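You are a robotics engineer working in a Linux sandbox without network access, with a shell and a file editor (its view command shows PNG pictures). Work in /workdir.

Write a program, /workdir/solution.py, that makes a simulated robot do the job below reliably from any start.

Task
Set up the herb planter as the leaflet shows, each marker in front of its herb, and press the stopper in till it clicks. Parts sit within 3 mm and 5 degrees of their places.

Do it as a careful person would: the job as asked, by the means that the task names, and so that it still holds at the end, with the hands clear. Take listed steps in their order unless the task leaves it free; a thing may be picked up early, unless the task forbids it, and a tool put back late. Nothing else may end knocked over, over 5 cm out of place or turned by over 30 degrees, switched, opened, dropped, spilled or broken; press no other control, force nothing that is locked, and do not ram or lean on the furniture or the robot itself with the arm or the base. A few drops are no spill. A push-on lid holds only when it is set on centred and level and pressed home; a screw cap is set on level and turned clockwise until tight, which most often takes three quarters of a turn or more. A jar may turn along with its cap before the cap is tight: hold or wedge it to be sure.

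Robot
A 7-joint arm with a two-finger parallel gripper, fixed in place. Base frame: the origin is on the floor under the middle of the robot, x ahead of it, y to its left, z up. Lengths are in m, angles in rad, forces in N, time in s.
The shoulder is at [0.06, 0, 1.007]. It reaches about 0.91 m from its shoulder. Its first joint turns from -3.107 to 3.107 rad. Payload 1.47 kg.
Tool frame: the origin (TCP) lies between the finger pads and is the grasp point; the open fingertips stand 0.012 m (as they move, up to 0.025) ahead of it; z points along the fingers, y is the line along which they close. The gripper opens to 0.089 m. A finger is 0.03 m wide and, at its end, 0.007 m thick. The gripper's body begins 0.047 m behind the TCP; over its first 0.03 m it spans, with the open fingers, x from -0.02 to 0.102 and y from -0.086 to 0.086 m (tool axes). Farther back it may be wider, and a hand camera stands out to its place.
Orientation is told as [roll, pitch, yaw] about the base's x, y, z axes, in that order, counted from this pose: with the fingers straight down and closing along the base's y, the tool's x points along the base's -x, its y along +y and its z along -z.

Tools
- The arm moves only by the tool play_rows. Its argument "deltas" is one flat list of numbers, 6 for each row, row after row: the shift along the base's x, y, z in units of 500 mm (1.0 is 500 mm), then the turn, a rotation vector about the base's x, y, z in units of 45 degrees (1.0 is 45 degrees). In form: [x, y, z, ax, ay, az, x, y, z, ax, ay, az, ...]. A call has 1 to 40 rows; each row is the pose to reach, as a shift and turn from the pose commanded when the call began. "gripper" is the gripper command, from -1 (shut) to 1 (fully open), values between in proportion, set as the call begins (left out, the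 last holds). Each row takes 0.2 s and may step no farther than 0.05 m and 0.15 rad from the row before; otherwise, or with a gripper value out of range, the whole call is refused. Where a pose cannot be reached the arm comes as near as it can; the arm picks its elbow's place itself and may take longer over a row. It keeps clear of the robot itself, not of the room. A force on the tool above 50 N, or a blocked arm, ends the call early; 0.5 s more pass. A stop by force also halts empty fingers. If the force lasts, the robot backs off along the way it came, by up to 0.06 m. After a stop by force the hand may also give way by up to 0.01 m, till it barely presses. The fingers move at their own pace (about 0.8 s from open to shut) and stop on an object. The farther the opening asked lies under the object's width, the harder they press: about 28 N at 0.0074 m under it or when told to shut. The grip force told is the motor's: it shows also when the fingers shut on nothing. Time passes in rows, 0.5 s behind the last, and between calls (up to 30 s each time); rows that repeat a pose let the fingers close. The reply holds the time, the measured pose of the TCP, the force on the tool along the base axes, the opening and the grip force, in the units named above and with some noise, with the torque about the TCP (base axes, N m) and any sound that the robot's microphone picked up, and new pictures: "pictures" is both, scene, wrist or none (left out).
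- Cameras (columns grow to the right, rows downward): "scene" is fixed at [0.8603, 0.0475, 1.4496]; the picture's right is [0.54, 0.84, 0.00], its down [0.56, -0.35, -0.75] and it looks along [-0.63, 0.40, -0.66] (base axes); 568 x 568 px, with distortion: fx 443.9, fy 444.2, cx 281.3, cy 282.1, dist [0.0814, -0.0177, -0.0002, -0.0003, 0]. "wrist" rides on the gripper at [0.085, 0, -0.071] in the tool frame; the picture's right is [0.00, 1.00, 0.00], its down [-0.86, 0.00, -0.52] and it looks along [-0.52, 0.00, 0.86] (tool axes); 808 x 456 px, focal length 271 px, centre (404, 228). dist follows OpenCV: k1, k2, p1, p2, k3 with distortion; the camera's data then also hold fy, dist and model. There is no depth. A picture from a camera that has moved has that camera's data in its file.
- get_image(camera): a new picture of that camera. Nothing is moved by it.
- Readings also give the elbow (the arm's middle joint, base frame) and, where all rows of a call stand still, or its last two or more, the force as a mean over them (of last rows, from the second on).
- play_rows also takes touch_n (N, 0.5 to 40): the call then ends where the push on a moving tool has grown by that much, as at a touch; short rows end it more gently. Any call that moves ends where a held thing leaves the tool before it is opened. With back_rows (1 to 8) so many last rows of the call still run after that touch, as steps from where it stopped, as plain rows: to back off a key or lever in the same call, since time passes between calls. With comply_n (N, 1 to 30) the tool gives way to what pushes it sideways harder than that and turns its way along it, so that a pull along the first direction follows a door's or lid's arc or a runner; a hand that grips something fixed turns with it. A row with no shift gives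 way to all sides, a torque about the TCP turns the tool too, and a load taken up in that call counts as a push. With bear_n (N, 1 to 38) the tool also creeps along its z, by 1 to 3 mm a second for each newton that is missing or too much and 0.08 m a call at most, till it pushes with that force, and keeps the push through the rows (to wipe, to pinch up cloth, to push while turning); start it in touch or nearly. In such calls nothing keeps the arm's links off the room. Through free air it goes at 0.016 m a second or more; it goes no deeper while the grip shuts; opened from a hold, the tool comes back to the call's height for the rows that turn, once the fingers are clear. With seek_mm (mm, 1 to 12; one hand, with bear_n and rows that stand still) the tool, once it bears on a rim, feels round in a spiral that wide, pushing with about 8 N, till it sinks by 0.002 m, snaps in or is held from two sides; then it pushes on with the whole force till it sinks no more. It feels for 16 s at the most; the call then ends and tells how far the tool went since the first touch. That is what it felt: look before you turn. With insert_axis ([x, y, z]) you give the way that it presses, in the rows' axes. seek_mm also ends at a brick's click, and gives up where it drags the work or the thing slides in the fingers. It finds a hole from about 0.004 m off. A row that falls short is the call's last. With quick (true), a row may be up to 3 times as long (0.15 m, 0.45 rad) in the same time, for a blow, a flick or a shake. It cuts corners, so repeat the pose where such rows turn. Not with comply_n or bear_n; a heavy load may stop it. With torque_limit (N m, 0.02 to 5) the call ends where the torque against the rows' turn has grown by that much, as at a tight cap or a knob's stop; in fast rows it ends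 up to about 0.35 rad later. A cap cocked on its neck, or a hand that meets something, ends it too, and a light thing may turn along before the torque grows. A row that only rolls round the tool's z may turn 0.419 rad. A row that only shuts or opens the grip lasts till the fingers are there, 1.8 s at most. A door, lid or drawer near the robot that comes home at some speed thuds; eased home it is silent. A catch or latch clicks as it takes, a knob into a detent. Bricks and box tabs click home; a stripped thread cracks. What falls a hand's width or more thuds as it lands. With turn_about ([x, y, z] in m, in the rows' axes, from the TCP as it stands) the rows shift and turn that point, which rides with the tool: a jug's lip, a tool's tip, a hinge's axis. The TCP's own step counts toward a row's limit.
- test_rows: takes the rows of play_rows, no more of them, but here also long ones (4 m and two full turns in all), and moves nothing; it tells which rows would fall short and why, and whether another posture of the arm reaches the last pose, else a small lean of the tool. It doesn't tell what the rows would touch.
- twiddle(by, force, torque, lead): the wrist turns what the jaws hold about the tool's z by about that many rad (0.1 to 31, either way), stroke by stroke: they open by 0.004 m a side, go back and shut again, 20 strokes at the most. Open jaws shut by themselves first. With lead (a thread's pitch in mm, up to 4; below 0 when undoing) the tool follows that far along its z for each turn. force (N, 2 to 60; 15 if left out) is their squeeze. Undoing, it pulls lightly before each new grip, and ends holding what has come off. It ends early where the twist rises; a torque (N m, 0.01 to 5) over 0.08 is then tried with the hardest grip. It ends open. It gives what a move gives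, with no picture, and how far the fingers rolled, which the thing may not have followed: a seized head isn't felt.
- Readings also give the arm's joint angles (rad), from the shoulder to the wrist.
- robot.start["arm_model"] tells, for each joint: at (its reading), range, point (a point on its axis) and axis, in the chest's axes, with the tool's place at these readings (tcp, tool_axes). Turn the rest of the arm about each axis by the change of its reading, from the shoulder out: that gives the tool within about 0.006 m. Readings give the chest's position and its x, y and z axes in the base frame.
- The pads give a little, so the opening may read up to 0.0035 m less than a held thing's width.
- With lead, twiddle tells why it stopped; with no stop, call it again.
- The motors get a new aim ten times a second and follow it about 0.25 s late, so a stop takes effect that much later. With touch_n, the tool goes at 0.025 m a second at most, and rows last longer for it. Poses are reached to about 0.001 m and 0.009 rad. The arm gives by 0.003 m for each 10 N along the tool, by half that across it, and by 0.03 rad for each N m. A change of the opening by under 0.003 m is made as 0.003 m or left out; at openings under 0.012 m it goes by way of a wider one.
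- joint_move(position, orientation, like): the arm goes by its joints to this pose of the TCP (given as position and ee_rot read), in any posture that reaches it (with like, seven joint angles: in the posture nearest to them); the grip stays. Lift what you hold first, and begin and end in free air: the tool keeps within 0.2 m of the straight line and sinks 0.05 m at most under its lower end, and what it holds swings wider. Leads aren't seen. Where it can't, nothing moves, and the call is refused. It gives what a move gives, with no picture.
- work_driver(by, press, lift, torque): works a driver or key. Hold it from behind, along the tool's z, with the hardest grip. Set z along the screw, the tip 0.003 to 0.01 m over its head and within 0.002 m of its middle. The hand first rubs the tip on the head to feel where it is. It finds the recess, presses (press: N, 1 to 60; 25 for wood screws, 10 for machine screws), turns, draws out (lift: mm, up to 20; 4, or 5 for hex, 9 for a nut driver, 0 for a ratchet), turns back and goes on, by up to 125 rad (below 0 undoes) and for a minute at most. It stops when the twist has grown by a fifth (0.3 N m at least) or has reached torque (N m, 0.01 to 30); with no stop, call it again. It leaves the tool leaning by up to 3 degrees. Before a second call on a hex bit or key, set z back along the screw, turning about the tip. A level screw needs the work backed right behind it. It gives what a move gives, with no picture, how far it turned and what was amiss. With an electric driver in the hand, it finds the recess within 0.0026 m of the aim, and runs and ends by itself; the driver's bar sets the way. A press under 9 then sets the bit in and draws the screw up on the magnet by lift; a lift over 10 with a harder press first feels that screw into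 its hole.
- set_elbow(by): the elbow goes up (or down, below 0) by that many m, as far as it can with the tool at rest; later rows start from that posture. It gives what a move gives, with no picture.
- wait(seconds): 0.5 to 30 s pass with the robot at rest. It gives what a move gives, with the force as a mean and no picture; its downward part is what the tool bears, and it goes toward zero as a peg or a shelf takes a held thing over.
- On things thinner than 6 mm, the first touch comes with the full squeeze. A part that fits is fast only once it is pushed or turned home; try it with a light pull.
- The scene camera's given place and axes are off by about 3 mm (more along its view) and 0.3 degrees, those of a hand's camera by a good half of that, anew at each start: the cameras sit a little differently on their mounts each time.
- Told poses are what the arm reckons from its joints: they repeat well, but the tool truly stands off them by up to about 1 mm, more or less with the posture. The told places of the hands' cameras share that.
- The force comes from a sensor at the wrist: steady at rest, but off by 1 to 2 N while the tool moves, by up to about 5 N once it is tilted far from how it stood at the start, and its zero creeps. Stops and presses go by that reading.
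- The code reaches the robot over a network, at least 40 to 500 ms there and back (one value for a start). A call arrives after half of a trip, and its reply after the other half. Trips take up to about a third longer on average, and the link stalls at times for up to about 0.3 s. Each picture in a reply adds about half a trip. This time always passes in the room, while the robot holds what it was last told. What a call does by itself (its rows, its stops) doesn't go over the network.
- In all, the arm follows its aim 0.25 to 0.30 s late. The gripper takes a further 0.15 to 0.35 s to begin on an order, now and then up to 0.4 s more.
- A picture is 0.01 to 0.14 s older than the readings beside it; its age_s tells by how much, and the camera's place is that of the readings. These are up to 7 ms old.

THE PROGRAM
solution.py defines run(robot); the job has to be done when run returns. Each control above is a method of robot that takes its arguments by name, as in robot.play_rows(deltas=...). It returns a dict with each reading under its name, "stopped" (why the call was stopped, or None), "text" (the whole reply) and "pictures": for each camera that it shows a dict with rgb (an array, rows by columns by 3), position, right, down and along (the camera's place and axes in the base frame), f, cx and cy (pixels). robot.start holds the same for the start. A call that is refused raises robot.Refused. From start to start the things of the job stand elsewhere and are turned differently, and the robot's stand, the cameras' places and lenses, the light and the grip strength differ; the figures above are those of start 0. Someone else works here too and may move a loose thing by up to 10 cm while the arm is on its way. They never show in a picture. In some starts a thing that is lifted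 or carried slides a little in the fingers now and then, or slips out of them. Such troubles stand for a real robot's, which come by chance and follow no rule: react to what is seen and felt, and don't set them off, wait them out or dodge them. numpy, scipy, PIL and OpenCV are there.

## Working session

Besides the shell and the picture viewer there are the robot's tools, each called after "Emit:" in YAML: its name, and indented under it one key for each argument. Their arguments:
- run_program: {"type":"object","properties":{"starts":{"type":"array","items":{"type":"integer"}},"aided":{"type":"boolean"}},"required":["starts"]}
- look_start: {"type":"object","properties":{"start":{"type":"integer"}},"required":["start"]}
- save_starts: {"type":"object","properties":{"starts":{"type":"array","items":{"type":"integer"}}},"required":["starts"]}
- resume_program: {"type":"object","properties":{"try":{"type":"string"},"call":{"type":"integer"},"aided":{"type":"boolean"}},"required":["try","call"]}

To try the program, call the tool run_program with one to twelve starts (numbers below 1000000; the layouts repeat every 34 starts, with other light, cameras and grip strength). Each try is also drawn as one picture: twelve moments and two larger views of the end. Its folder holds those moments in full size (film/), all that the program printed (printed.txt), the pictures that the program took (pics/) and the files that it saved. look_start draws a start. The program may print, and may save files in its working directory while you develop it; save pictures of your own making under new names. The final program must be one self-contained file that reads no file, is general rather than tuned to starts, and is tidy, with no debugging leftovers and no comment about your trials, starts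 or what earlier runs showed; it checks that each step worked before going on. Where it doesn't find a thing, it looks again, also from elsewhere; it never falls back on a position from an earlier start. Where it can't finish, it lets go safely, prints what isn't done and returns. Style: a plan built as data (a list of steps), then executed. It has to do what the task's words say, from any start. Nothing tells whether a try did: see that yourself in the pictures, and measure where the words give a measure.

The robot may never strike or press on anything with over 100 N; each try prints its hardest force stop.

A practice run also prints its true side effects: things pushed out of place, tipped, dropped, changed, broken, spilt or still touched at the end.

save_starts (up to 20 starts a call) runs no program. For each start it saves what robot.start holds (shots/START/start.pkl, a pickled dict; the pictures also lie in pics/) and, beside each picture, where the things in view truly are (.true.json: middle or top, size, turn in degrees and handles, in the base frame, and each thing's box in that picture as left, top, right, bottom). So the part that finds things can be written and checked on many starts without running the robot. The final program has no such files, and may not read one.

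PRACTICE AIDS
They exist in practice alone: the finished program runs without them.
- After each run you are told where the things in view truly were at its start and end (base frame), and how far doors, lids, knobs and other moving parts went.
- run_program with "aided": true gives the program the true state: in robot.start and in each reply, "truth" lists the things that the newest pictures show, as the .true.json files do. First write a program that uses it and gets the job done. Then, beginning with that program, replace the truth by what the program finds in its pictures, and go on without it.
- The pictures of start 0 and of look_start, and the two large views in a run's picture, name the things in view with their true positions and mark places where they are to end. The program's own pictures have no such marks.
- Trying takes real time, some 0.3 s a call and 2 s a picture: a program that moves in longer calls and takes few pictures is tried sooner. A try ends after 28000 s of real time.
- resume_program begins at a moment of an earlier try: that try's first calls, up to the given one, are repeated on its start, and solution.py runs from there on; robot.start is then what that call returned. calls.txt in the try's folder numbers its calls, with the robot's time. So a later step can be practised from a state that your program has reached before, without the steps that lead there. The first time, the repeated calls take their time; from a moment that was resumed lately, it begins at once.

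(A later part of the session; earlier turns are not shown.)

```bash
            job.persist(job.complete, step)
        job.persist(job.review, attempts=2)
    except Trouble as trouble:
        print('Gave up:', trouble)
    try:
        job.withdraw()
    except Trouble as trouble:
        print('The hand could not withdraw:', trouble)
    missing = [step.name for step in PLAN if step.name not in job.done]
    print('Not done: ' + ', '.join(missing) if missing else 'The herb planter is set up.')
E
cat > tmp/e.py <<'E'
from sub import sub
a='a_head.py'; b='b_models.py'; c='c_vision.py'
sub(a,"from functools import lru_cache","from functools import lru_cache, partial")
sub(a,"def gaps(",'''def extent(solids):
    """The heights of the lowest and of the highest point."""
    heights = np.concatenate([solid.surface(0.01)[:, 2] for solid in solids])
    return heights.min(), heights.max()


def gaps(''')
sub(b,"ring(0.0173, 0.0007, -1)","ring(0.0177, 0.0025, -1)"); sub(b,"ring(0.021, 0, -1)","ring(0.0214, 0.0008, -1)"); sub(b,"ring(0.0105, 0.0002, -1)","ring(0.0107, 0.0007, -1)")
sub(b,"border(0.011, 0.003, 0, -1, (5, 1), 0.0015), corners(0.011, 0.003,","border(0.0115, 0.0026, 0, -1, (5, 1), 0.0015), corners(0.0118, 0.003,")
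sub(b,"ring(0.0167, 0.0243,","ring(0.0167, 0.0245,")
sub(b,"""np.vstack([self.outline, self.details])
""","""np.vstack([self.outline, self.details])

    @property
    def size(self):
        \"\"\"How far the part reaches from its anchor.\"\"\"
        return norm(self.edges[:, :3] - self.anchor).max()
""")
sub(c,'''    kept = []
    for score, T in sorted(refined, key=by_score, reverse=True):
        if all(apart(T, other) > 0.03 for _, other in kept):
            kept.append((score, T))
    return kept[:count]
''','''    return distinct(refined)[:count]


def has_colours(views, model, T, others):
    """Whether the part's telling colour shows where it should, as far as that place is in sight."""
    points, colour = next((spot[:2] for spot in model.spots if spot[2]), ([model.anchor], model.colour))
    points = apply(T, points)
    shown = np.concatenate([view.shows(points, colour)[0][view.sees(points, others, 0)] for view in views])
    return len(shown) > 0 and shown.mean() > 0.25
''')
sub(c,"def search(",'''def distinct(matches, spacing=0.03):
    """The matches (score, pose), best first, without those that lie close to a better one."""
    kept = []
    for score, T in sorted(matches, key=by_score, reverse=True):
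        if all(apart(T, other) > spacing for _, other in kept):
            kept.append((score, T))
    return kept


def search(''')
s=open('/workdir/src/'+c).read(); s=s[:s.index("def recognise")]
s+='''def likeness_of(views, model, T):
    return colour_scores(views, model, T, T[None, :3, 3], model.probe, doubt=1e-6)[0] / model.likeness


def recognise(views, model, guess, radius, others=(), freedom=LEVEL):
    """The fit of a part that rests like its guessed pose and within a radius of it, or None."""
    fits = [fit(views, model, guess, freedom, others=others, reaches=reaches) for reaches in ((2.5, 2, 2), WIDE)]
    best = max(fits, key=lambda seen: seen.quality)
    if best.quality > 0.75 and best.points >= 24:
        return best
    fits = [best] + [fit(views, model, equivalent(model, T, guess), freedom, others=others)
                     for score, T in search(views, model, guess, guess[:3, 3], radius, 2, others)
                     if score > 0.5 * model.likeness]
    fits = [seen for seen in fits if seen.quality > 0.5 and seen.points >= 12 and likeness_of(views, model, seen.pose) > 0.7]
    return max(fits, key=lambda seen: seen.quality + 0.15 * (apart(seen.pose, guess) < 0.005), default=None)


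def identify(views, model, anchor, others):
    """The fit of a part in any attitude whose anchor is near this point, or None.  Needs views from several sides."""
    matches = []
    for tilt in (0,) if model is DECK else np.radians((0, 30, 60, 90, 120, 180)):
        attitude = pose(turn=(tilt, 0, 0))
        for rise in model.probe * np.arange(-3, 4):
            rest = raised(attitude, anchor[2] + rise - apply(attitude, model.anchor)[2])
            matches += search(views, model, rest, anchor, 0.025, 1, others)
    fits = [fit(views, model, T, FREE, others=others, reaches=(9, *WIDE))
            for _, T in sorted(matches, key=by_score, reverse=True)[:10]]
    fits = [(seen.quality + 0.1 * likeness_of(views, model, seen.pose), seen) for seen in fits
            if seen.quality > 0.5 and seen.points >= 30 and likeness_of(views, model, seen.pose) > 0.5]
    return max(fits, key=by_score, default=(0, None))[1]
'''
s=s.replace("FIXED = (1e-6,) * 6\n","FREE = (0.01, 0.01, 0.01, 0.3, 0.3, 0.3)\nFIXED = (0,) * 6\nWIDE = (6, 4, 2.5, 2, 2)         # how far edges are sought in each round of a fit, in pixels\n").replace("reaches=(6, 4, 2.5, 2, 2), mount","reaches=WIDE, mount").replace("LEVEL = (0.01, 0.01, 1e-5, 1e-5, 1e-5, 0.1)","LEVEL = (0.01, 0.01, 0, 0, 0, 0.1)").replace("free = np.flatnonzero(spread > 1e-5)","free = np.flatnonzero(spread)")
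open('/workdir/src/'+c,'w').write(s)
z='z_debug.py'
s=open('/workdir/src/'+z).read()
a=s.index("_wrap(Assembler, 'choose_grasp'"); e=s.index("def _track(")
s=s[:a]+'''_wrap(Planner, 'choose_grasp', _show(lambda s, r, st, d: (st.name, None) if not r else (st.name, r[0], round(r[2], 3), _p(r[3] @ inverse(r[1])), np.round(polar(r[3] @ inverse(r[1])), 2).tolist(), _e(inverse(r[1])))))
_wrap(Assembler, 'line_up', _show(lambda s, r, st, spin, o: _e(s.misfit(st, spin))))
_wrap(Bench, 'inspect', _show(lambda s, r, st, v: (st.name, r, len(v), _e(inverse(pose(st.seat) @ yawed(heading_of(s.fitted[st.name]))) @ s.fitted[st.name]))))
_wrap(Bench, 'pick_out', _show(lambda s, r, st, *a: (st.name, r, _p(s.loose.get(st.name)))))
_wrap(Planner, 'bare_places', _show(lambda s, r, st: [np.round(p * 1000).tolist() for p in r]))
_wrap(Assembler, 'press', _show(lambda s, r, st: r))
'''+s[e:]
s=s.replace("_wrap(Assembler, 'do', _do)","_wrap(Assembler, 'complete', _do)\ndef _rev(old, self):\n    _log('==  review'); return old(self)\n_wrap(Assembler, 'review', _rev)")
s=s.replace("if h is not self.held: _log('   SLID', self.load.name, _e(inverse(h) @ self.held), loud=True)","if h is not self.held: _log('   SLID', self.load.name, _e(inverse(h) @ self.held), loud=apart(h, self.held) > 0.0015)")
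s=s.replace("def _log(*a, loud=False):\n","def _log(*a, loud=False):\n    a = [x.split('; the commanded')[0] if isinstance(x, str) else x for x in a]\n")
s=s.replace("_tb.extract_stack()[-9:-1] if f.name[0] not in '_<' and f.name != 'fn']","_tb.extract_stack()[-12:-1] if f.name[0] not in '_<' and f.name != 'fn'][-4:]")
open('/workdir/src/'+z,'w').write(s)
E
dev/py tmp/e.py && dev/mk.sh dbg && cat > tmp/f12.py <<'E'
from replay import *
import time
S=states('016_start104')
for st in PLAN:
    print(st.name,[len(list(g.holds())) for g in st.grips],'size %.3f'%st.model.size,end=' ')
    p=min(p for p,s in enumerate(S) if s and s['load']==st.name)-1
    j=job_at(S[p]); t=time.time(); r=j.choose_grasp(st,j.best_seat)
    print(r[0],r[2],np.round(polar(r[3]@inverse(r[1])),2),'%.1fs'%(time.time()-t))
E
dev/py tmp/f12.py
```

```text
float [47] size 0.068 0.006 0.026000000000000002 [ 0.48  0.33  0.83  1.91  0.   -0.    0.  ] 1.9s
deck [43, 43] size 0.207 0.008 0.028 [ 0.48  0.85  0.78  1.58 -0.   -0.   -0.  ] 0.3s
rosemary cup [35] size 0.049 0.055 0.075 [ 0.83  1.29  0.81 -0.28  0.    0.63 -0.  ] 23.6s
basil cup [35] size 0.049 0.055 0.075 [ 0.64  1.33  0.8   1.86  0.   -0.    0.  ] 6.2s
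thyme cup [35] size 0.049 0.055 0.075 [ 0.62  1.21  0.8  -1.94  0.    0.1  -0.  ] 6.7s
rosemary seedling [41] size 0.038 0.036 0.055999999999999994 [ 0.71  1.14  0.81  0.1  -0.    0.1   0.  ] 11.9s
basil seedling [41] size 0.038 0.036 0.055999999999999994 [ 0.68  1.44  0.81  0.13  0.   -0.    0.  ] 12.3s
thyme seedling [41] size 0.038 0.036 0.055999999999999994 [ 0.58  1.56  0.81 -1.58 -0.   -0.    0.  ] 9.5s
rosemary marker [43, 47] size 0.033 0.04 0.06 [ 0.67  0.34  0.79  1.15  0.    0.1  -0.  ] 3.1s
basil marker [43, 47] size 0.033 0.04 0.06 [ 0.55  0.23  0.79  1.02 -0.    0.1   0.  ] 2.5s
thyme marker [43, 47] size 0.033 0.04 0.06 [ 0.61  0.29  0.79  1.09  0.   -0.   -0.  ] 2.1s
filler neck [35] size 0.034 0.034 0.054000000000000006 [ 0.63  0.18  0.78  0.96  0.   -0.    0.  ] 7.2s
stopper [19] size 0.018 0.032 0.052000000000000005 [ 0.5   0.5   0.77  1.02 -0.   -0.1  -0.  ] 2.0s
```

```bash
cd /workdir && wc -l src/*.py && cat src/a_head.py src/b_models.py
```

```text
  152 src/a_head.py
  164 src/b_models.py
  356 src/c_vision.py
  209 src/d_arm.py
   73 src/e_plan.py
  650 src/f_job.py
  109 src/z_debug.py
 1713 total
"""Assembles the herb planter in the order of its leaflet.

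Every part has a small edge model.  Parts are found by matching those models to the colours in the
pictures, and located finely by fitting the edges.  Each step of PLAN is then done in the same way:
find the part, grip it, measure how it sits in the fingers and where its seat is, lower it under force
control, let go and check the result.  Lengths are in m, angles in rad, poses are 4 x 4 matrices.
"""
from dataclasses import dataclass, field
from functools import lru_cache, partial
from operator import itemgetter

import cv2
import numpy as np
from scipy.spatial.transform import Rotation

TABLE_Z = 0.74
UP = np.array([0.0, 0.0, 1.0])
by_score = itemgetter(0)


# ---------------------------------------------------------------- geometry

def pose(shift=(0, 0, 0), turn=(0, 0, 0)):
    """The pose with this position and this rotation vector."""
    T = np.eye(4)
    T[:3, :3] = Rotation.from_rotvec(np.array(turn, float)).as_matrix()
    T[:3, 3] = shift
    return T


def yawed(angle):
    return pose(turn=(0, 0, angle))


def pitched(angle):
    return pose(turn=(0, angle, 0))


def raised(T, height):
    return pose((0, 0, height)) @ T


def inverse(T):
    return np.linalg.inv(T)


def apply(T, points):
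    return np.asarray(points, float) @ T[:3, :3].T + T[:3, 3]


def turn_of(T):
    return Rotation.from_matrix(T[:3, :3]).as_rotvec()


def heading_of(T):
    """The turn about the vertical that best describes where a pose's y points."""
    return np.arctan2(-T[0, 1], T[1, 1])


def lean_of(T):
    """The angle between a pose's z and the vertical."""
    return np.arccos(np.clip(T[2, 2], -1, 1))


def wrap(angle):
    return (angle + np.pi) % (2 * np.pi) - np.pi


def norm(vectors):
    return np.linalg.norm(vectors, axis=-1)


def apart(A, B):
    return norm(A[:3, 3] - B[:3, 3])


@dataclass
class Solid:
    """A box, or a cylinder along z, for the clearance and line-of-sight tests."""
    frame: np.ndarray
    half: np.ndarray
    round: bool = False

    def at(self, T):
        return Solid(T @ self.frame, self.half, self.round)

    def local(self, points):
        return (points - self.frame[:3, 3]) @ self.frame[:3, :3]

    def distance(self, points):
        p = self.local(points)
        out = np.abs(p) - self.half
        if self.round:
            out = np.stack([norm(p[..., :2]) - self.half[0], out[..., 2]], -1)
        return norm(np.maximum(out, 0)) + np.minimum(out.max(-1), 0)

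    def surface(self, spacing):
        """Points spread over the faces."""
        ticks = [np.linspace(-h, h, int(np.ceil(2 * h / spacing)) + 1) for h in self.half]
        p = np.stack(np.meshgrid(*ticks), -1).reshape(-1, 3)
        p = p[(np.abs(p) > self.half - 1e-9).any(1)]
        if self.round:
            p[:, :2] *= (np.abs(p[:, :2]).max(1) / (norm(p[:, :2]) + 1e-12))[:, None]
        return apply(self.frame, p)

    def hides(self, eye, points, margin):
        """Which points have this solid, grown by margin, between them and the eye."""
        start, half = self.local(eye), self.half + margin
        ray = self.local(points) - start + 1e-12
        a, b = (-half - start) / ray, (half - start) / ray
        enter, leave = np.minimum(a, b).max(-1), np.maximum(a, b).min(-1)
        if self.round:
            square = (ray[..., :2] ** 2).sum(-1)
            middle = -(ray[..., :2] @ start[:2]) / square
            spread = middle ** 2 - (start[:2] @ start[:2] - half[0] ** 2) / square
            root = np.sqrt(np.maximum(spread, 0))
            enter, leave = np.maximum(enter, middle - root), np.minimum(leave, middle + root)
        return (enter < leave) & (enter < 1) & (leave > 0)


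def box(length, width, z0, z1, x=0.0, y=0.0):
    return Solid(pose((x, y, (z0 + z1) / 2)), np.array([length, width, abs(z1 - z0)]) / 2)


def cylinder(radius, z0, z1, x=0.0, y=0.0):
    return Solid(pose((x, y, (z0 + z1) / 2)), np.array([radius, radius, (z1 - z0) / 2]), True)


def placed(solids, T):
    return [solid.at(T) for solid in solids]


def extent(solids):
    """The heights of the lowest and of the highest point."""
    heights = np.concatenate([solid.surface(0.01)[:, 2] for solid in solids])
    return heights.min(), heights.max()


def gaps(points, solids, within=0.03):
    """How near the points come to each solid; those that stay farther off than `within` may be left out."""
    middle = points.mean(0)
    span = norm(points - middle).max() + within
    return np.array([within] + [s.distance(points).min() for s in solids if s.distance(middle) < span])


def unhidden(eye, points, solids, margin=0.0):
    seen = np.ones(points.shape[:-1], bool)
    for solid in solids:
        seen &= ~solid.hides(eye, points, margin)
    return seen


# ---------------------------------------------------------------- the parts
# An edge sample is a row of 13 numbers: its point, its direction, the normals of the two faces that
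# meet there, and whether it also shows as a crease (else only where it is part of the outline).

def edge_rows(points, along, first, second, crease):
    columns = [np.broadcast_to(np.asarray(c, float), points.shape) for c in (points, along, first, second)]
    return np.hstack(columns + [np.full((len(points), 1), float(crease))])


def spokes(count, phase=0.0):
    angles = (np.arange(count) + phase) * 2 * np.pi / count
    return np.stack([np.cos(angles), np.sin(angles), 0 * angles], 1)


def ring(radius, z, face, count=32, centre=(0, 0), hole=False, crease=False):
    """A circular edge of a top (face 1) or bottom (face -1) face."""
    out = spokes(count)
    return edge_rows(out * radius + (*centre, z), np.cross(UP, out), face * UP, -out if hole else out, crease)


def flank(radius, z0, z1, levels):
    """The straight outlines of a cylinder."""
    return np.vstack([edge_rows(spokes(48) * radius + z * UP, UP, spokes(48, -0.5), spokes(48, 0.5), False)
                      for z in np.linspace(z0, z1, levels)])


def border(length, width, z, face, counts, inset, centre=(0, 0), hole=False, crease=False):
    """The four edges of a rectangular face, without its corners."""
    rows = []
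    for side, out in enumerate(spokes(4)):
        along = np.cross(UP, out)
        reach, span = ((length, width), (width, length))[side % 2]
        steps = np.linspace(inset - span / 2, span / 2 - inset, counts[1 - side % 2])[:, None]
        rows.append(edge_rows(out * reach / 2 + steps * along + (*centre, z), along, face * UP,
                              -out if hole else out, crease))
    return np.vstack(rows)


def corners(length, width, z0, z1, levels):
    """The four upright edges of a box."""
    heights = np.linspace(z0, z1, levels)[:, None] * UP
    return np.vstack([edge_rows(heights + (x * length / 2, y * width / 2, 0), UP, (x, 0, 0), (0, y, 0), False)
                      for x in (-1, 1) for y in (-1, 1)])


def rounded(rows, radius):
    """The same square edges, rounded off."""
    def normal(angle):
        return np.cos(angle) * rows[:, 6:9] + np.sin(angle) * rows[:, 9:12]

    centres = rows[:, :3] - radius * (rows[:, 6:9] + rows[:, 9:12])
    return np.vstack([edge_rows(centres + radius * normal(a), rows[:, 3:6], normal(a - np.pi / 12),
                                normal(a + np.pi / 12), False) for a in np.radians((15, 45, 75))])


def column(radius, z0, z1):
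    return np.vstack([spokes(4, k / 2) * radius + z * UP for k, z in enumerate(np.linspace(z0, z1, 3))])


@dataclass
class Model:
    """A part in its own frame: z up, the origin under its middle."""
    colour: str
    outline: np.ndarray                  # edges of the body that has this colour
    solids: list
    details: np.ndarray = None           # further edges, for the fine fit
    spots: list = field(default_factory=list)    # (points, colour, whether it is expected there)
    hollow: bool = False                 # the spots mark holes, which show only from above
    anchor: tuple = (0, 0, 0)            # a point that shows the colour
    symmetry: int = 0                    # equal positions in a full turn; 0 for a round part
    probe: float = 0.003                 # how far to each side of an edge colours are sampled
    shading: float = 1.0                 # weight of brightness against hue in an edge
    likeness: float = 0.4                # the least colour score that counts as a match

    @property
    def edges(self):
        return self.outline if self.details is None else np.vstack([self.outline, self.details])

    @property
    def size(self):
        """How far the part reaches from its anchor."""
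        return norm(self.edges[:, :3] - self.anchor).max()


CUP_HOLES = [(-0.095, 0.012), (-0.025, 0.012), (0.045, 0.012)]
MARKER_SLOTS = [(x, -0.040) for x, _ in CUP_HOLES]
FILLER_HOLE, FLOAT_HOLE, TAB = (0.106, -0.024), (0.106, 0.030), (0.010, 0.050)

PLANTER = Model(
    'green', rounded(np.vstack([border(0.270, 0.115, 0.065, 1, (30, 14), 0.012),
                                border(0.270, 0.115, 0, -1, (30, 14), 0.012)]), 0.002),
    [box(0.270, 0.004, 0, 0.065, y=side * 0.0555) for side in (-1, 1)]
    + [box(0.004, 0.115, 0, 0.065, x=side * 0.133) for side in (-1, 1)]
    + [box(0.270, 0.115, 0, 0.0045), cylinder(0.0152, 0, 0.0175, *FLOAT_HOLE)],
    anchor=(0, 0, 0.05), symmetry=2, probe=0.008, shading=0.15, likeness=0.7)
DECK = Model(
    'white', np.vstack([border(0.270, 0.115, 0.013, 1, (30, 14), 0.010, crease=True)]
                       + [ring(0.024, 0.013, 1, 32, c, hole=True, crease=True) for c in CUP_HOLES]),
    [box(0.270, 0.115, 0.007, 0.013), box(0.260, 0.105, 0, 0.007), box(0.032, 0.008, 0.013, 0.034, *TAB)],
    details=np.vstack([border(0.270, 0.115, 0.007, -1, (30, 14), 0.010),
                       ring(0.0125, 0.013, 1, 24, FILLER_HOLE, hole=True, crease=True),
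                       ring(0.0049, 0.013, 1, 12, FLOAT_HOLE, hole=True, crease=True)]
                      + [border(0.013, 0.005, 0.013, 1, (4, 2), 0.0015, c, hole=True, crease=True)
                         for c in MARKER_SLOTS]),
    spots=[(np.array([(*c, 0.013) for c in CUP_HOLES + [FILLER_HOLE]]), 'white', False)],
    hollow=True, anchor=(-0.06, -0.022, 0.013), symmetry=1, probe=0.008, likeness=0.6)
FLOAT = Model(
    'pale', np.vstack([ring(0.011, 0.020, 1, crease=True), ring(0.0107, 0.0007, -1), flank(0.011, 0.004, 0.016, 3)]),
    [cylinder(0.011, 0, 0.020), cylinder(0.003, 0.020, 0.089)],
    details=flank(0.003, 0.028, 0.084, 14), spots=[(column(0, 0.04, 0.08), 'red', True)],
    anchor=(0, 0, 0.016))
CUP = Model(
    'black', np.vstack([ring(0.0274, 0.052, 1, 48, crease=True), ring(0.0278, 0.040, -1), ring(0.0214, 0.0008, -1),
                        flank(0.0279, 0.043, 0.049, 2), flank(0.0234, 0.008, 0.035, 6)]),
    [cylinder(0.023, 0, 0.040), cylinder(0.0275, 0.040, 0.052)],
    details=ring(0.0205, 0.052, 1, hole=True, crease=True), spots=[(column(0.008, 0.050, 0.052), 'shade', True)],
    hollow=True, anchor=(0, 0, 0.045), probe=0.004, likeness=0.35)
NECK = Model(
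    'grey', np.vstack([ring(0.0167, 0.0245, 1, 40, crease=True), ring(0.0168, 0.010, -1),
                       flank(0.0168, 0.013, 0.022, 3)]),
    [cylinder(0.0113, 0, 0.010), cylinder(0.0168, 0.010, 0.025)],
    details=np.vstack([ring(0.0091, 0.0245, 1, hole=True, crease=True), ring(0.011, 0, -1, 24)]),
    spots=[(column(0.003, 0.024, 0.025), 'dim', True), (spokes(12) * 0.013 + 0.025 * UP, 'dim', False)],
    hollow=True, anchor=(0.012, 0, 0.025))
STOPPER = Model(
    'orange', np.vstack([ring(0.0158, 0.017, 1, 40), ring(0.016, 0.006, -1), flank(0.016, 0.008, 0.015, 3)]),
    [cylinder(0.008, 0, 0.006), cylinder(0.016, 0.006, 0.019)],
    details=np.vstack([ring(0.0141, 0.019, 1, crease=True), ring(0.0078, 0, -1, 24)]), anchor=(0, 0, 0.015))


def seedling(leaves):
    return Model(
        'brown', np.vstack([ring(0.0177, 0.0025, -1), flank(0.018, 0.005, 0.053, 10)]),
        [cylinder(0.018, 0, 0.058), cylinder(0.019, 0.064, 0.102)], details=ring(0.018, 0.058, 1, crease=True),
        spots=[(column(0.004, 0.070, 0.084), leaves, True)], anchor=(0, 0, 0.025), probe=0.005, likeness=0.18)


def marker(colour):
    foot = border(0.0396, 0.0065, 0.0143, -1, (16, 3), 0.0015)
    return Model(
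        colour, np.vstack([border(0.0394, 0.0061, 0.036, 1, (12, 3), 0.0015, crease=True),
                           foot[np.abs(foot[:, 0]) > 0.007], corners(0.0397, 0.0067, 0.017, 0.033, 5)]),
        [box(0.011, 0.003, 0, 0.014), box(0.040, 0.007, 0.014, 0.036)],
        details=np.vstack([border(0.0115, 0.0026, 0, -1, (5, 1), 0.0015), corners(0.0118, 0.003, 0.003, 0.010, 4)]),
        anchor=(0, 0, 0.033), symmetry=2, probe=0.0025, shading=0.4, likeness=0.25)


def leaflet():
    """The leaning card; its origin is the middle of its foot, and it faces along -y."""
    face = pose(turn=(np.radians(62), 0, 0)) @ pose((0, 0.15, 0))
    rows = border(0.42, 0.30, 0, 1, (24, 16), 0.01, crease=True)
    rows = rows[rows[:, 1] < 0.05]
    turned = [rows[:, k:k + 3] @ face[:3, :3].T for k in (3, 6, 9)]
    return Model(
        'paper', np.hstack([apply(face, rows[:, :3]), *turned, rows[:, 12:]]),
        [box(0.42, 0.30, -0.10, 0).at(face)],
        spots=[(np.array([(x, -0.012, 0) for x in np.linspace(-0.2, 0.2, 15)]), 'table', True)],
        anchor=(0, 0.004, 0.008), symmetry=1, probe=0.012, likeness=0.5)


LEAFLET = leaflet()
HOLDER = box(0.040, 0.070, -0.004, 0.014)        # a marker's share of the bar that it comes in
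```

```bash
cd /workdir && cat src/c_vision.py
```

```text
# ---------------------------------------------------------------- pictures
# Colours are boxes in (log R/G, log B/G, log brightness), all counted from the table's own colour.

COLOURS = {
    'table': ((-0.09, 0.07), (-0.07, 0.10), (-1.2, 1.0)),
    'green': ((-0.10, 0.11), (-0.34, -0.13), (-1.0, 1.2)),
    'white': ((0.10, 0.25), (-0.25, -0.08), (0.2, 3.0)),
    'paper': ((0.08, 0.28), (-0.28, -0.07), (-0.6, 3.0)),
    'pale': ((0.09, 0.33), (-0.25, -0.07), (-0.5, 3.0)),
    'grey': ((0.05, 0.19), (-0.14, -0.02), (-1.1, 0.6)),
    'black': ((0.00, 0.22), (-0.16, 0.03), (-4.0, -0.3)),
    'shade': ((-1.0, 1.0), (-1.0, 1.0), (-4.0, -1.2)),
    'dim': ((-0.1, 0.3), (-0.25, 0.1), (-4.0, -0.65)),
    'brown': ((0.18, 0.48), (-0.42, -0.14), (-2.4, -0.25)),
    'red': ((0.50, 2.00), (-0.35, 0.15), (-1.5, 0.6)),
    'orange': ((0.50, 1.10), (-1.30, -0.42), (-1.2, 0.8)),
    'blue': ((-0.40, 0.03), (0.13, 0.60), (-1.4, 0.5)),
    'purple': ((0.30, 0.80), (0.06, 0.60), (-1.2, 0.6)),
    'yellow': ((0.15, 0.50), (-1.60, -0.68), (-1.4, 0.8)),
    'dark leaves': ((-0.25, 0.04), (-0.55, -0.13), (-1.8, -0.1)),
    'purple leaves': ((0.30, 0.85), (-0.02, 0.45), (-2.0, -0.2)),
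    'golden leaves': ((0.00, 0.22), (-1.20, -0.40), (-1.4, 0.6)),
}
GAMMA = 2.2


def log_colours(rgb):
    logs = np.log(cv2.GaussianBlur(rgb.astype(np.float32), (0, 0), 0.9) + 6)
    return np.stack([logs[..., 0] - logs[..., 1], logs[..., 2] - logs[..., 1], logs.mean(2)], -1)


def table_tint(rgb):
    """The table's colour in an overview: it is the bluest large area."""
    pixels = log_colours(rgb)[::4, ::4].reshape(-1, 3)
    pixels = pixels[pixels[:, 2] > 3.7]
    blueness = pixels[:, 1] - pixels[:, 0]
    return np.median(pixels[blueness > np.percentile(blueness, 95) - 0.1], 0)


def camera_pose(picture):
    axes = np.transpose([picture[name] for name in ('right', 'down', 'along')])
    return pose(picture['position'], Rotation.from_matrix(axes).as_rotvec())


class View:
    """One picture, with its camera and the solids that stand in front of the scene."""

    def __init__(self, picture, tint, screens=()):
        self.lens = picture
        self.told = self.camera = camera_pose(picture)
        self.screens = list(screens)
        self.image = cv2.GaussianBlur(picture['rgb'].astype(np.float32) ** GAMMA, (0, 0), 0.7)
        self.size = np.array(self.image.shape[1::-1])
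        self.colours = log_colours(picture['rgb']) - tint.astype(np.float32)
        table = norm(self.colours[::4, ::4, :2]) < 0.06
        if table.mean() > 0.03:
            self.colours[..., 2] -= np.median(self.colours[::4, ::4, 2][table])
        self.masks = {}

    @property
    def eye(self):
        return self.camera[:3, 3]

    def mask(self, colour):
        if colour not in self.masks:
            low, high = np.transpose(COLOURS[colour])
            self.masks[colour] = cv2.inRange(self.colours, low, high) > 0
        return self.masks[colour]

    def project(self, points, camera=None):
        camera = self.camera if camera is None else camera
        local = (points - camera[:3, 3]) @ camera[:3, :3]
        xy = local[..., :2] / np.maximum(local[..., 2:], 1e-4)
        lens = self.lens
        if 'dist' in lens:
            square = np.minimum((xy ** 2).sum(-1, keepdims=True), 2.0)
            xy = xy * (1 + square * (lens['dist'][0] + square * lens['dist'][1]))
        return xy * (lens['f'], lens.get('fy', lens['f'])) + (lens['cx'], lens['cy'])

    def framed(self, pixels, margin=1):
        return ((pixels > margin) & (pixels < self.size - 1 - margin)).all(-1)

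    def sees(self, points, others=(), margin=0.0015):
        return self.framed(self.project(points), 4) & unhidden(self.eye, points, [*self.screens, *others], margin)

    def shows(self, points, colour):
        """For each point: whether it has this colour, and whether it is in the picture at all."""
        pixels = self.project(points)
        u, v = np.moveaxis(np.clip(pixels + 0.5, 0, self.size - 1).astype(int), -1, 0)
        return self.mask(colour)[v, u], self.framed(pixels) & self.open[v, u]

    @property
    def open(self):
        """The pixels that no screen covers."""
        if 'open' not in self.masks:
            mask = np.ones(self.image.shape[:2], np.uint8)
            for solid in self.screens:
                pixels = self.project(solid.surface(0.02))
                cv2.fillConvexPoly(mask, cv2.convexHull(np.clip(pixels, -3e4, 3e4).astype(np.int32)), 0)
            self.masks['open'] = mask > 0
        return self.masks['open']

    def edge_offsets(self, pixels, normals, reach, shading):
        """How far along each normal the clearest edge lies (pixels), and how clear it is."""
        steps = np.arange(-reach - 1, reach + 1.01, 0.25)
        lines = pixels[:, None] + steps[:, None] * normals[:, None]
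        beside = normals[:, None, ::-1] * (-1, 1)
        values = sum(cv2.remap(self.image, (lines + k * beside).astype(np.float32), None, cv2.INTER_LINEAR)
                     for k in (-1.2, 0, 1.2)) / 3
        change, level = values[:, 4:] - values[:, :-4], values[:, 2:-2] + 1
        hue = level.mean(1, keepdims=True) / norm(level.mean(1))[:, None, None]
        bright = (change * hue).sum(-1)
        strength = np.hypot(shading * bright, 2.5 * norm(change - bright[..., None] * hue))
        clarity = strength / (GAMMA * norm(level) * (1 + 40 / norm(level ** (1 / GAMMA))))
        before, here, after = strength[:, :-2], strength[:, 1:-1], strength[:, 2:]
        peaks = np.where((here >= before) & (here > after), clarity[:, 1:-1], 0)
        steps = steps[3:-3]
        best = np.arange(len(pixels)), np.argmax(peaks * (1 - 0.5 * (steps / steps[-1]) ** 2), 1)
        bend = np.minimum(before - 2 * here + after, -1e-9)[best]
        return steps[best[1]] + np.clip(0.125 * (before - after)[best] / bend, -0.2, 0.2), peaks[best]


# ---------------------------------------------------------------- finding parts by colour

def colour_scores(views, model, attitude, places, probe, others=(), samples=70, doubt=0.15):
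    """How well the model, in this attitude at each of these places, matches the colours (1 at best)."""
    rows = model.outline[::1 + len(model.outline) // (8 * samples)]
    point, first, second = (rows[:, k:k + 3] @ attitude[:3, :3].T for k in (0, 6, 9))
    out = (first + second) / norm(first + second)[:, None]
    total, weight = np.zeros(len(places)), np.zeros(len(places))
    for view in views:
        towards = view.eye - places
        front = [towards @ n.T > (n * point).sum(1) for n in (first, second)]
        rim = front[0] ^ front[1]
        used = np.flatnonzero(rim.any(0))
        if not len(used):
            continue
        used = used[::1 + len(used) // samples]
        groups = [(point[used] - probe * out[used], model.colour, True, rim[:, used]),
                  (point[used] + probe * out[used], model.colour, False, rim[:, used])]
        if not model.hollow or lean_of(attitude) < 0.3:
            groups += [(spots @ attitude[:3, :3].T, colour, wanted, np.ones((1, len(spots)), bool))
                       for spots, colour, wanted in model.spots]
        score, cover = 1.0, 1.0
        for points, colour, wanted, counted in groups:
            found, seen = view.shows(places[:, None] + points, colour)
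            seen = seen & counted
            score = score * ((found == wanted) & seen).sum(1) / np.maximum(seen.sum(1), 1)
            cover = np.minimum(cover, seen.sum(1) / np.maximum(counted.sum(1), 1))
        trust = cover ** 3 * (towards[:, 2] / norm(towards)) ** 2 / norm(towards)
        trust *= unhidden(view.eye, places + attitude[:3, :3] @ model.anchor, others)
        total += trust * score
        weight += trust
    return total / (weight + doubt)


def grid(centre, radius, step):
    """Level places around a centre."""
    steps = np.arange(-np.ceil(radius / step), np.ceil(radius / step) + 1) * step
    offsets = np.stack(np.meshgrid(steps, steps, [0.0]), -1).reshape(-1, 3)
    return centre + offsets[norm(offsets) <= radius + step / 2]


def distinct(matches, spacing=0.03):
    """The matches (score, pose), best first, without those that lie close to a better one."""
    kept = []
    for score, T in sorted(matches, key=by_score, reverse=True):
        if all(apart(T, other) > spacing for _, other in kept):
            kept.append((score, T))
    return kept


def search(views, model, rest, centre, radius, count=1, others=()):
    """The best matches (score, pose) of a part that rests like `rest`, within a radius of centre."""
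    size = norm(model.outline[:, :3] @ rest[:2, :3].T).max()
    symmetry = model.symmetry if lean_of(rest) < 0.1 else 1
    step = 1.5 * model.probe
    turns = int(np.ceil(2 * np.pi / symmetry * size / (1.5 * step))) if symmetry else 1
    stride = 2 * np.pi / max(symmetry, 1) / turns
    anchor = apply(rest, model.anchor)
    seeds = grid(np.array([centre[0], centre[1], anchor[2]]), radius + norm(anchor[:2] - rest[:2, 3]), step)
    votes = np.sum([(found & seen, seen) for found, seen in (v.shows(seeds, model.colour) for v in views)], 0)
    seeds = seeds[votes[0] > 0.3 * votes[1]]
    seeds = seeds[np.any([unhidden(view.eye, seeds, others) for view in views], 0)]
    matches = []
    for angle in np.arange(turns) * stride if len(seeds) else ():
        attitude = yawed(angle) @ rest
        places = seeds - attitude[:3, :3] @ model.anchor
        if len(places) > 300:
            places = places[np.argsort(-colour_scores(views, model, attitude, places, model.probe, (), 12))[:200]]
        scores = colour_scores(views, model, attitude, places, model.probe, others)
        for _ in range(count + 1):
            best = scores.argmax()
            matches.append((scores[best], places[best], angle))
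            scores = np.where(norm(places - places[best]) < 0.03, -1, scores)
    refined = []
    for score, place, angle in sorted(matches, key=by_score, reverse=True)[:4 * count + 4]:
        for scale in (0.5, 0.25):
            places = grid(place, 2 * scale * step, scale * step)
            angles = angle + stride * scale * np.array((-1, 0, 1) if symmetry else (0,))
            scores = np.array([colour_scores(views, model, yawed(a) @ rest, places, model.probe * (0.5 + scale), others)
                               for a in angles])
            a, p = np.unravel_index(scores.argmax(), scores.shape)
            score, place, angle = scores[a, p], places[p], angles[a]
        T = yawed(angle) @ rest
        T[:3, 3] = place
        refined.append((score, T))
    return distinct(refined)[:count]


def has_colours(views, model, T, others):
    """Whether the part's telling colour shows where it should, as far as that place is in sight."""
    points, colour = next((spot[:2] for spot in model.spots if spot[2]), ([model.anchor], model.colour))
    points = apply(T, points)
    shown = np.concatenate([view.shows(points, colour)[0][view.sees(points, others, 0)] for view in views])
    return len(shown) > 0 and shown.mean() > 0.25


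def socket_contrast(view, planter):
    """How much brighter the float socket's rim is than its inside, or None where it is out of sight."""
    contrasts = []
    for centre in grid(np.array([*FLOAT_HOLE, 0.0175]), 0.002, 0.001):
        rings = apply(planter, [centre + spokes(32) * radius for radius in (0.0135, 0.0100)])
        if view.sees(rings, placed(PLANTER.solids[:4], planter), 0).mean() < 0.95:
            return None
        light = cv2.remap(view.colours[..., 2], view.project(rings).astype(np.float32), None, cv2.INTER_LINEAR)
        contrasts.append((light[0] - light[1]).mean())
    return max(contrasts)


# ---------------------------------------------------------------- fitting edges

def visible_edges(view, model, T, others):
    """Points and directions of the model's edges that this view should show."""
    rows = model.edges
    point = apply(T, rows[:, :3])
    along, first, second = (rows[:, k:k + 3] @ T[:3, :3].T for k in (3, 6, 9))
    front = [((view.eye - point) * n).sum(1) > 0 for n in (first, second)]
    shown = (front[0] ^ front[1]) | (front[0] & front[1] & (rows[:, 12] > 0))
    point, along = point[shown], along[shown]
    seen = view.sees(point, others)
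    for solid in model.solids:
        solid = solid.at(T)
        seen &= ~solid.hides(view.eye, point, 0.001) | (solid.distance(point) < 0.001)
    return point[seen], along[seen]


def measure_edges(view, model, T, others, reach):
    """Edge points, the normals of their images, where the picture has them, and how clearly."""
    point, along = visible_edges(view, model, T, others)
    if not len(point):
        return point, np.zeros((0, 2)), np.zeros((0, 2)), np.zeros(0)
    pixels = view.project(point)
    tangent = view.project(point + 1e-4 * along) - pixels
    normals = tangent[:, ::-1] * (1, -1) / (norm(tangent)[:, None] + 1e-12)
    offsets, strength = view.edge_offsets(pixels, normals, reach, model.shading)
    return point, normals, pixels + offsets[:, None] * normals, np.clip(strength / 0.02 - 0.7, 0, 1)


@dataclass
class Fit:
    pose: np.ndarray
    quality: float       # the share of the expected edge points that the pictures bear out
    points: int
    mount: np.ndarray    # correction of the camera's place on the hand


LEVEL = (0.01, 0.01, 0, 0, 0, 0.1)
FREE = (0.01, 0.01, 0.01, 0.3, 0.3, 0.3)
FIXED = (0,) * 6
WIDE = (6, 4, 2.5, 2, 2)         # how far edges are sought in each round of a fit, in pixels


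def fit(views, model, start, freedom=LEVEL, frame=None, others=(), reaches=WIDE, mount=FIXED):
    """Fits the model's edges to the views.

    freedom holds the expected shifts and turns from `start` along the axes of `frame` (level, if left
    out), and mount those of the camera.
    """
    frame = pose(start[:3, 3]) if frame is None else frame
    spread = np.array([*freedom, *mount])
    free = np.flatnonzero(spread)
    local = inverse(frame) @ start
    x = np.zeros(12)

    def unpack(x):
        return frame @ pose(x[:3], x[3:6]) @ local, pose(x[6:9], x[9:])

    def errors(x, data):
        T, shift = unpack(x)
        return np.concatenate([((view.project(apply(T, point), camera @ shift) - found) * normals).sum(1)
                               for view, camera, (point, normals, found, _) in zip(views, cameras, data)])

    cameras = [view.camera for view in views]
    for reach in reaches:
        T, shift = unpack(x)
        data = []
        for view, camera in zip(views, cameras):
            view.camera = camera @ shift
            point, *rest = measure_edges(view, model, T, others, reach)
            view.camera = camera
            data.append((apply(inverse(T), point), *rest))
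        clear = np.concatenate([d[3] for d in data])
        error = errors(x, data)
        slopes = np.transpose([(errors(x + 1e-5 * np.eye(12)[k], data) - error) / 1e-5 for k in free])
        step = np.zeros(len(free))
        for _ in range(8 if len(free) else 0):
            weight = clear / (1 + ((error + slopes @ step) / (0.2 * reach + 0.1)) ** 2)
            step = -np.linalg.solve(slopes.T * weight @ slopes + np.diag(spread[free] ** -2),
                                    slopes.T @ (weight * error) + x[free] / spread[free] ** 2)
        x[free] += step
    T, shift = unpack(x)
    tolerance = np.concatenate([0.5 + 0.0003 * view.lens['f'] / norm(apply(T, d[0]) - view.eye) for view, d in zip(views, data)])
    quality = (clear * (np.abs(errors(x, data)) < tolerance)).sum() / max(len(clear), 1)
    return Fit(T, quality, len(clear), shift)


def equivalent(model, T, like):
    """Of the poses in which the part looks the same as in T, the one nearest to `like`."""
    relative = inverse(T) @ like
    spin = np.arctan2(relative[1, 0] - relative[0, 1], relative[0, 0] + relative[1, 1])
    if model.symmetry:
        spin = np.round(spin * model.symmetry / (2 * np.pi)) * 2 * np.pi / model.symmetry
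    return T @ yawed(spin)


def likeness_of(views, model, T):
    return colour_scores(views, model, T, T[None, :3, 3], model.probe, doubt=1e-6)[0] / model.likeness


def recognise(views, model, guess, radius, others=(), freedom=LEVEL):
    """The fit of a part that rests like its guessed pose and within a radius of it, or None."""
    fits = [fit(views, model, guess, freedom, others=others, reaches=reaches) for reaches in ((2.5, 2, 2), WIDE)]
    best = max(fits, key=lambda seen: seen.quality)
    if best.quality > 0.75 and best.points >= 24:
        return best
    fits = [best] + [fit(views, model, equivalent(model, T, guess), freedom, others=others)
                     for score, T in search(views, model, guess, guess[:3, 3], radius, 2, others)
                     if score > 0.5 * model.likeness]
    fits = [seen for seen in fits if seen.quality > 0.5 and seen.points >= 12 and likeness_of(views, model, seen.pose) > 0.7]
    return max(fits, key=lambda seen: seen.quality + 0.15 * (apart(seen.pose, guess) < 0.005), default=None)


def identify(views, model, anchor, others):
    """The fit of a part in any attitude whose anchor is near this point, or None.  Needs views from several sides."""
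    matches = []
    for tilt in (0,) if model is DECK else np.radians((0, 30, 60, 90, 120, 180)):
        attitude = pose(turn=(tilt, 0, 0))
        for rise in model.probe * np.arange(-3, 4):
            rest = raised(attitude, anchor[2] + rise - apply(attitude, model.anchor)[2])
            matches += search(views, model, rest, anchor, 0.025, 1, others)
    fits = [fit(views, model, T, FREE, others=others, reaches=(9, *WIDE))
            for _, T in sorted(matches, key=by_score, reverse=True)[:10]]
    fits = [(seen.quality + 0.1 * likeness_of(views, model, seen.pose), seen) for seen in fits
            if seen.quality > 0.5 and seen.points >= 30 and likeness_of(views, model, seen.pose) > 0.5]
    return max(fits, key=by_score, default=(0, None))[1]
```

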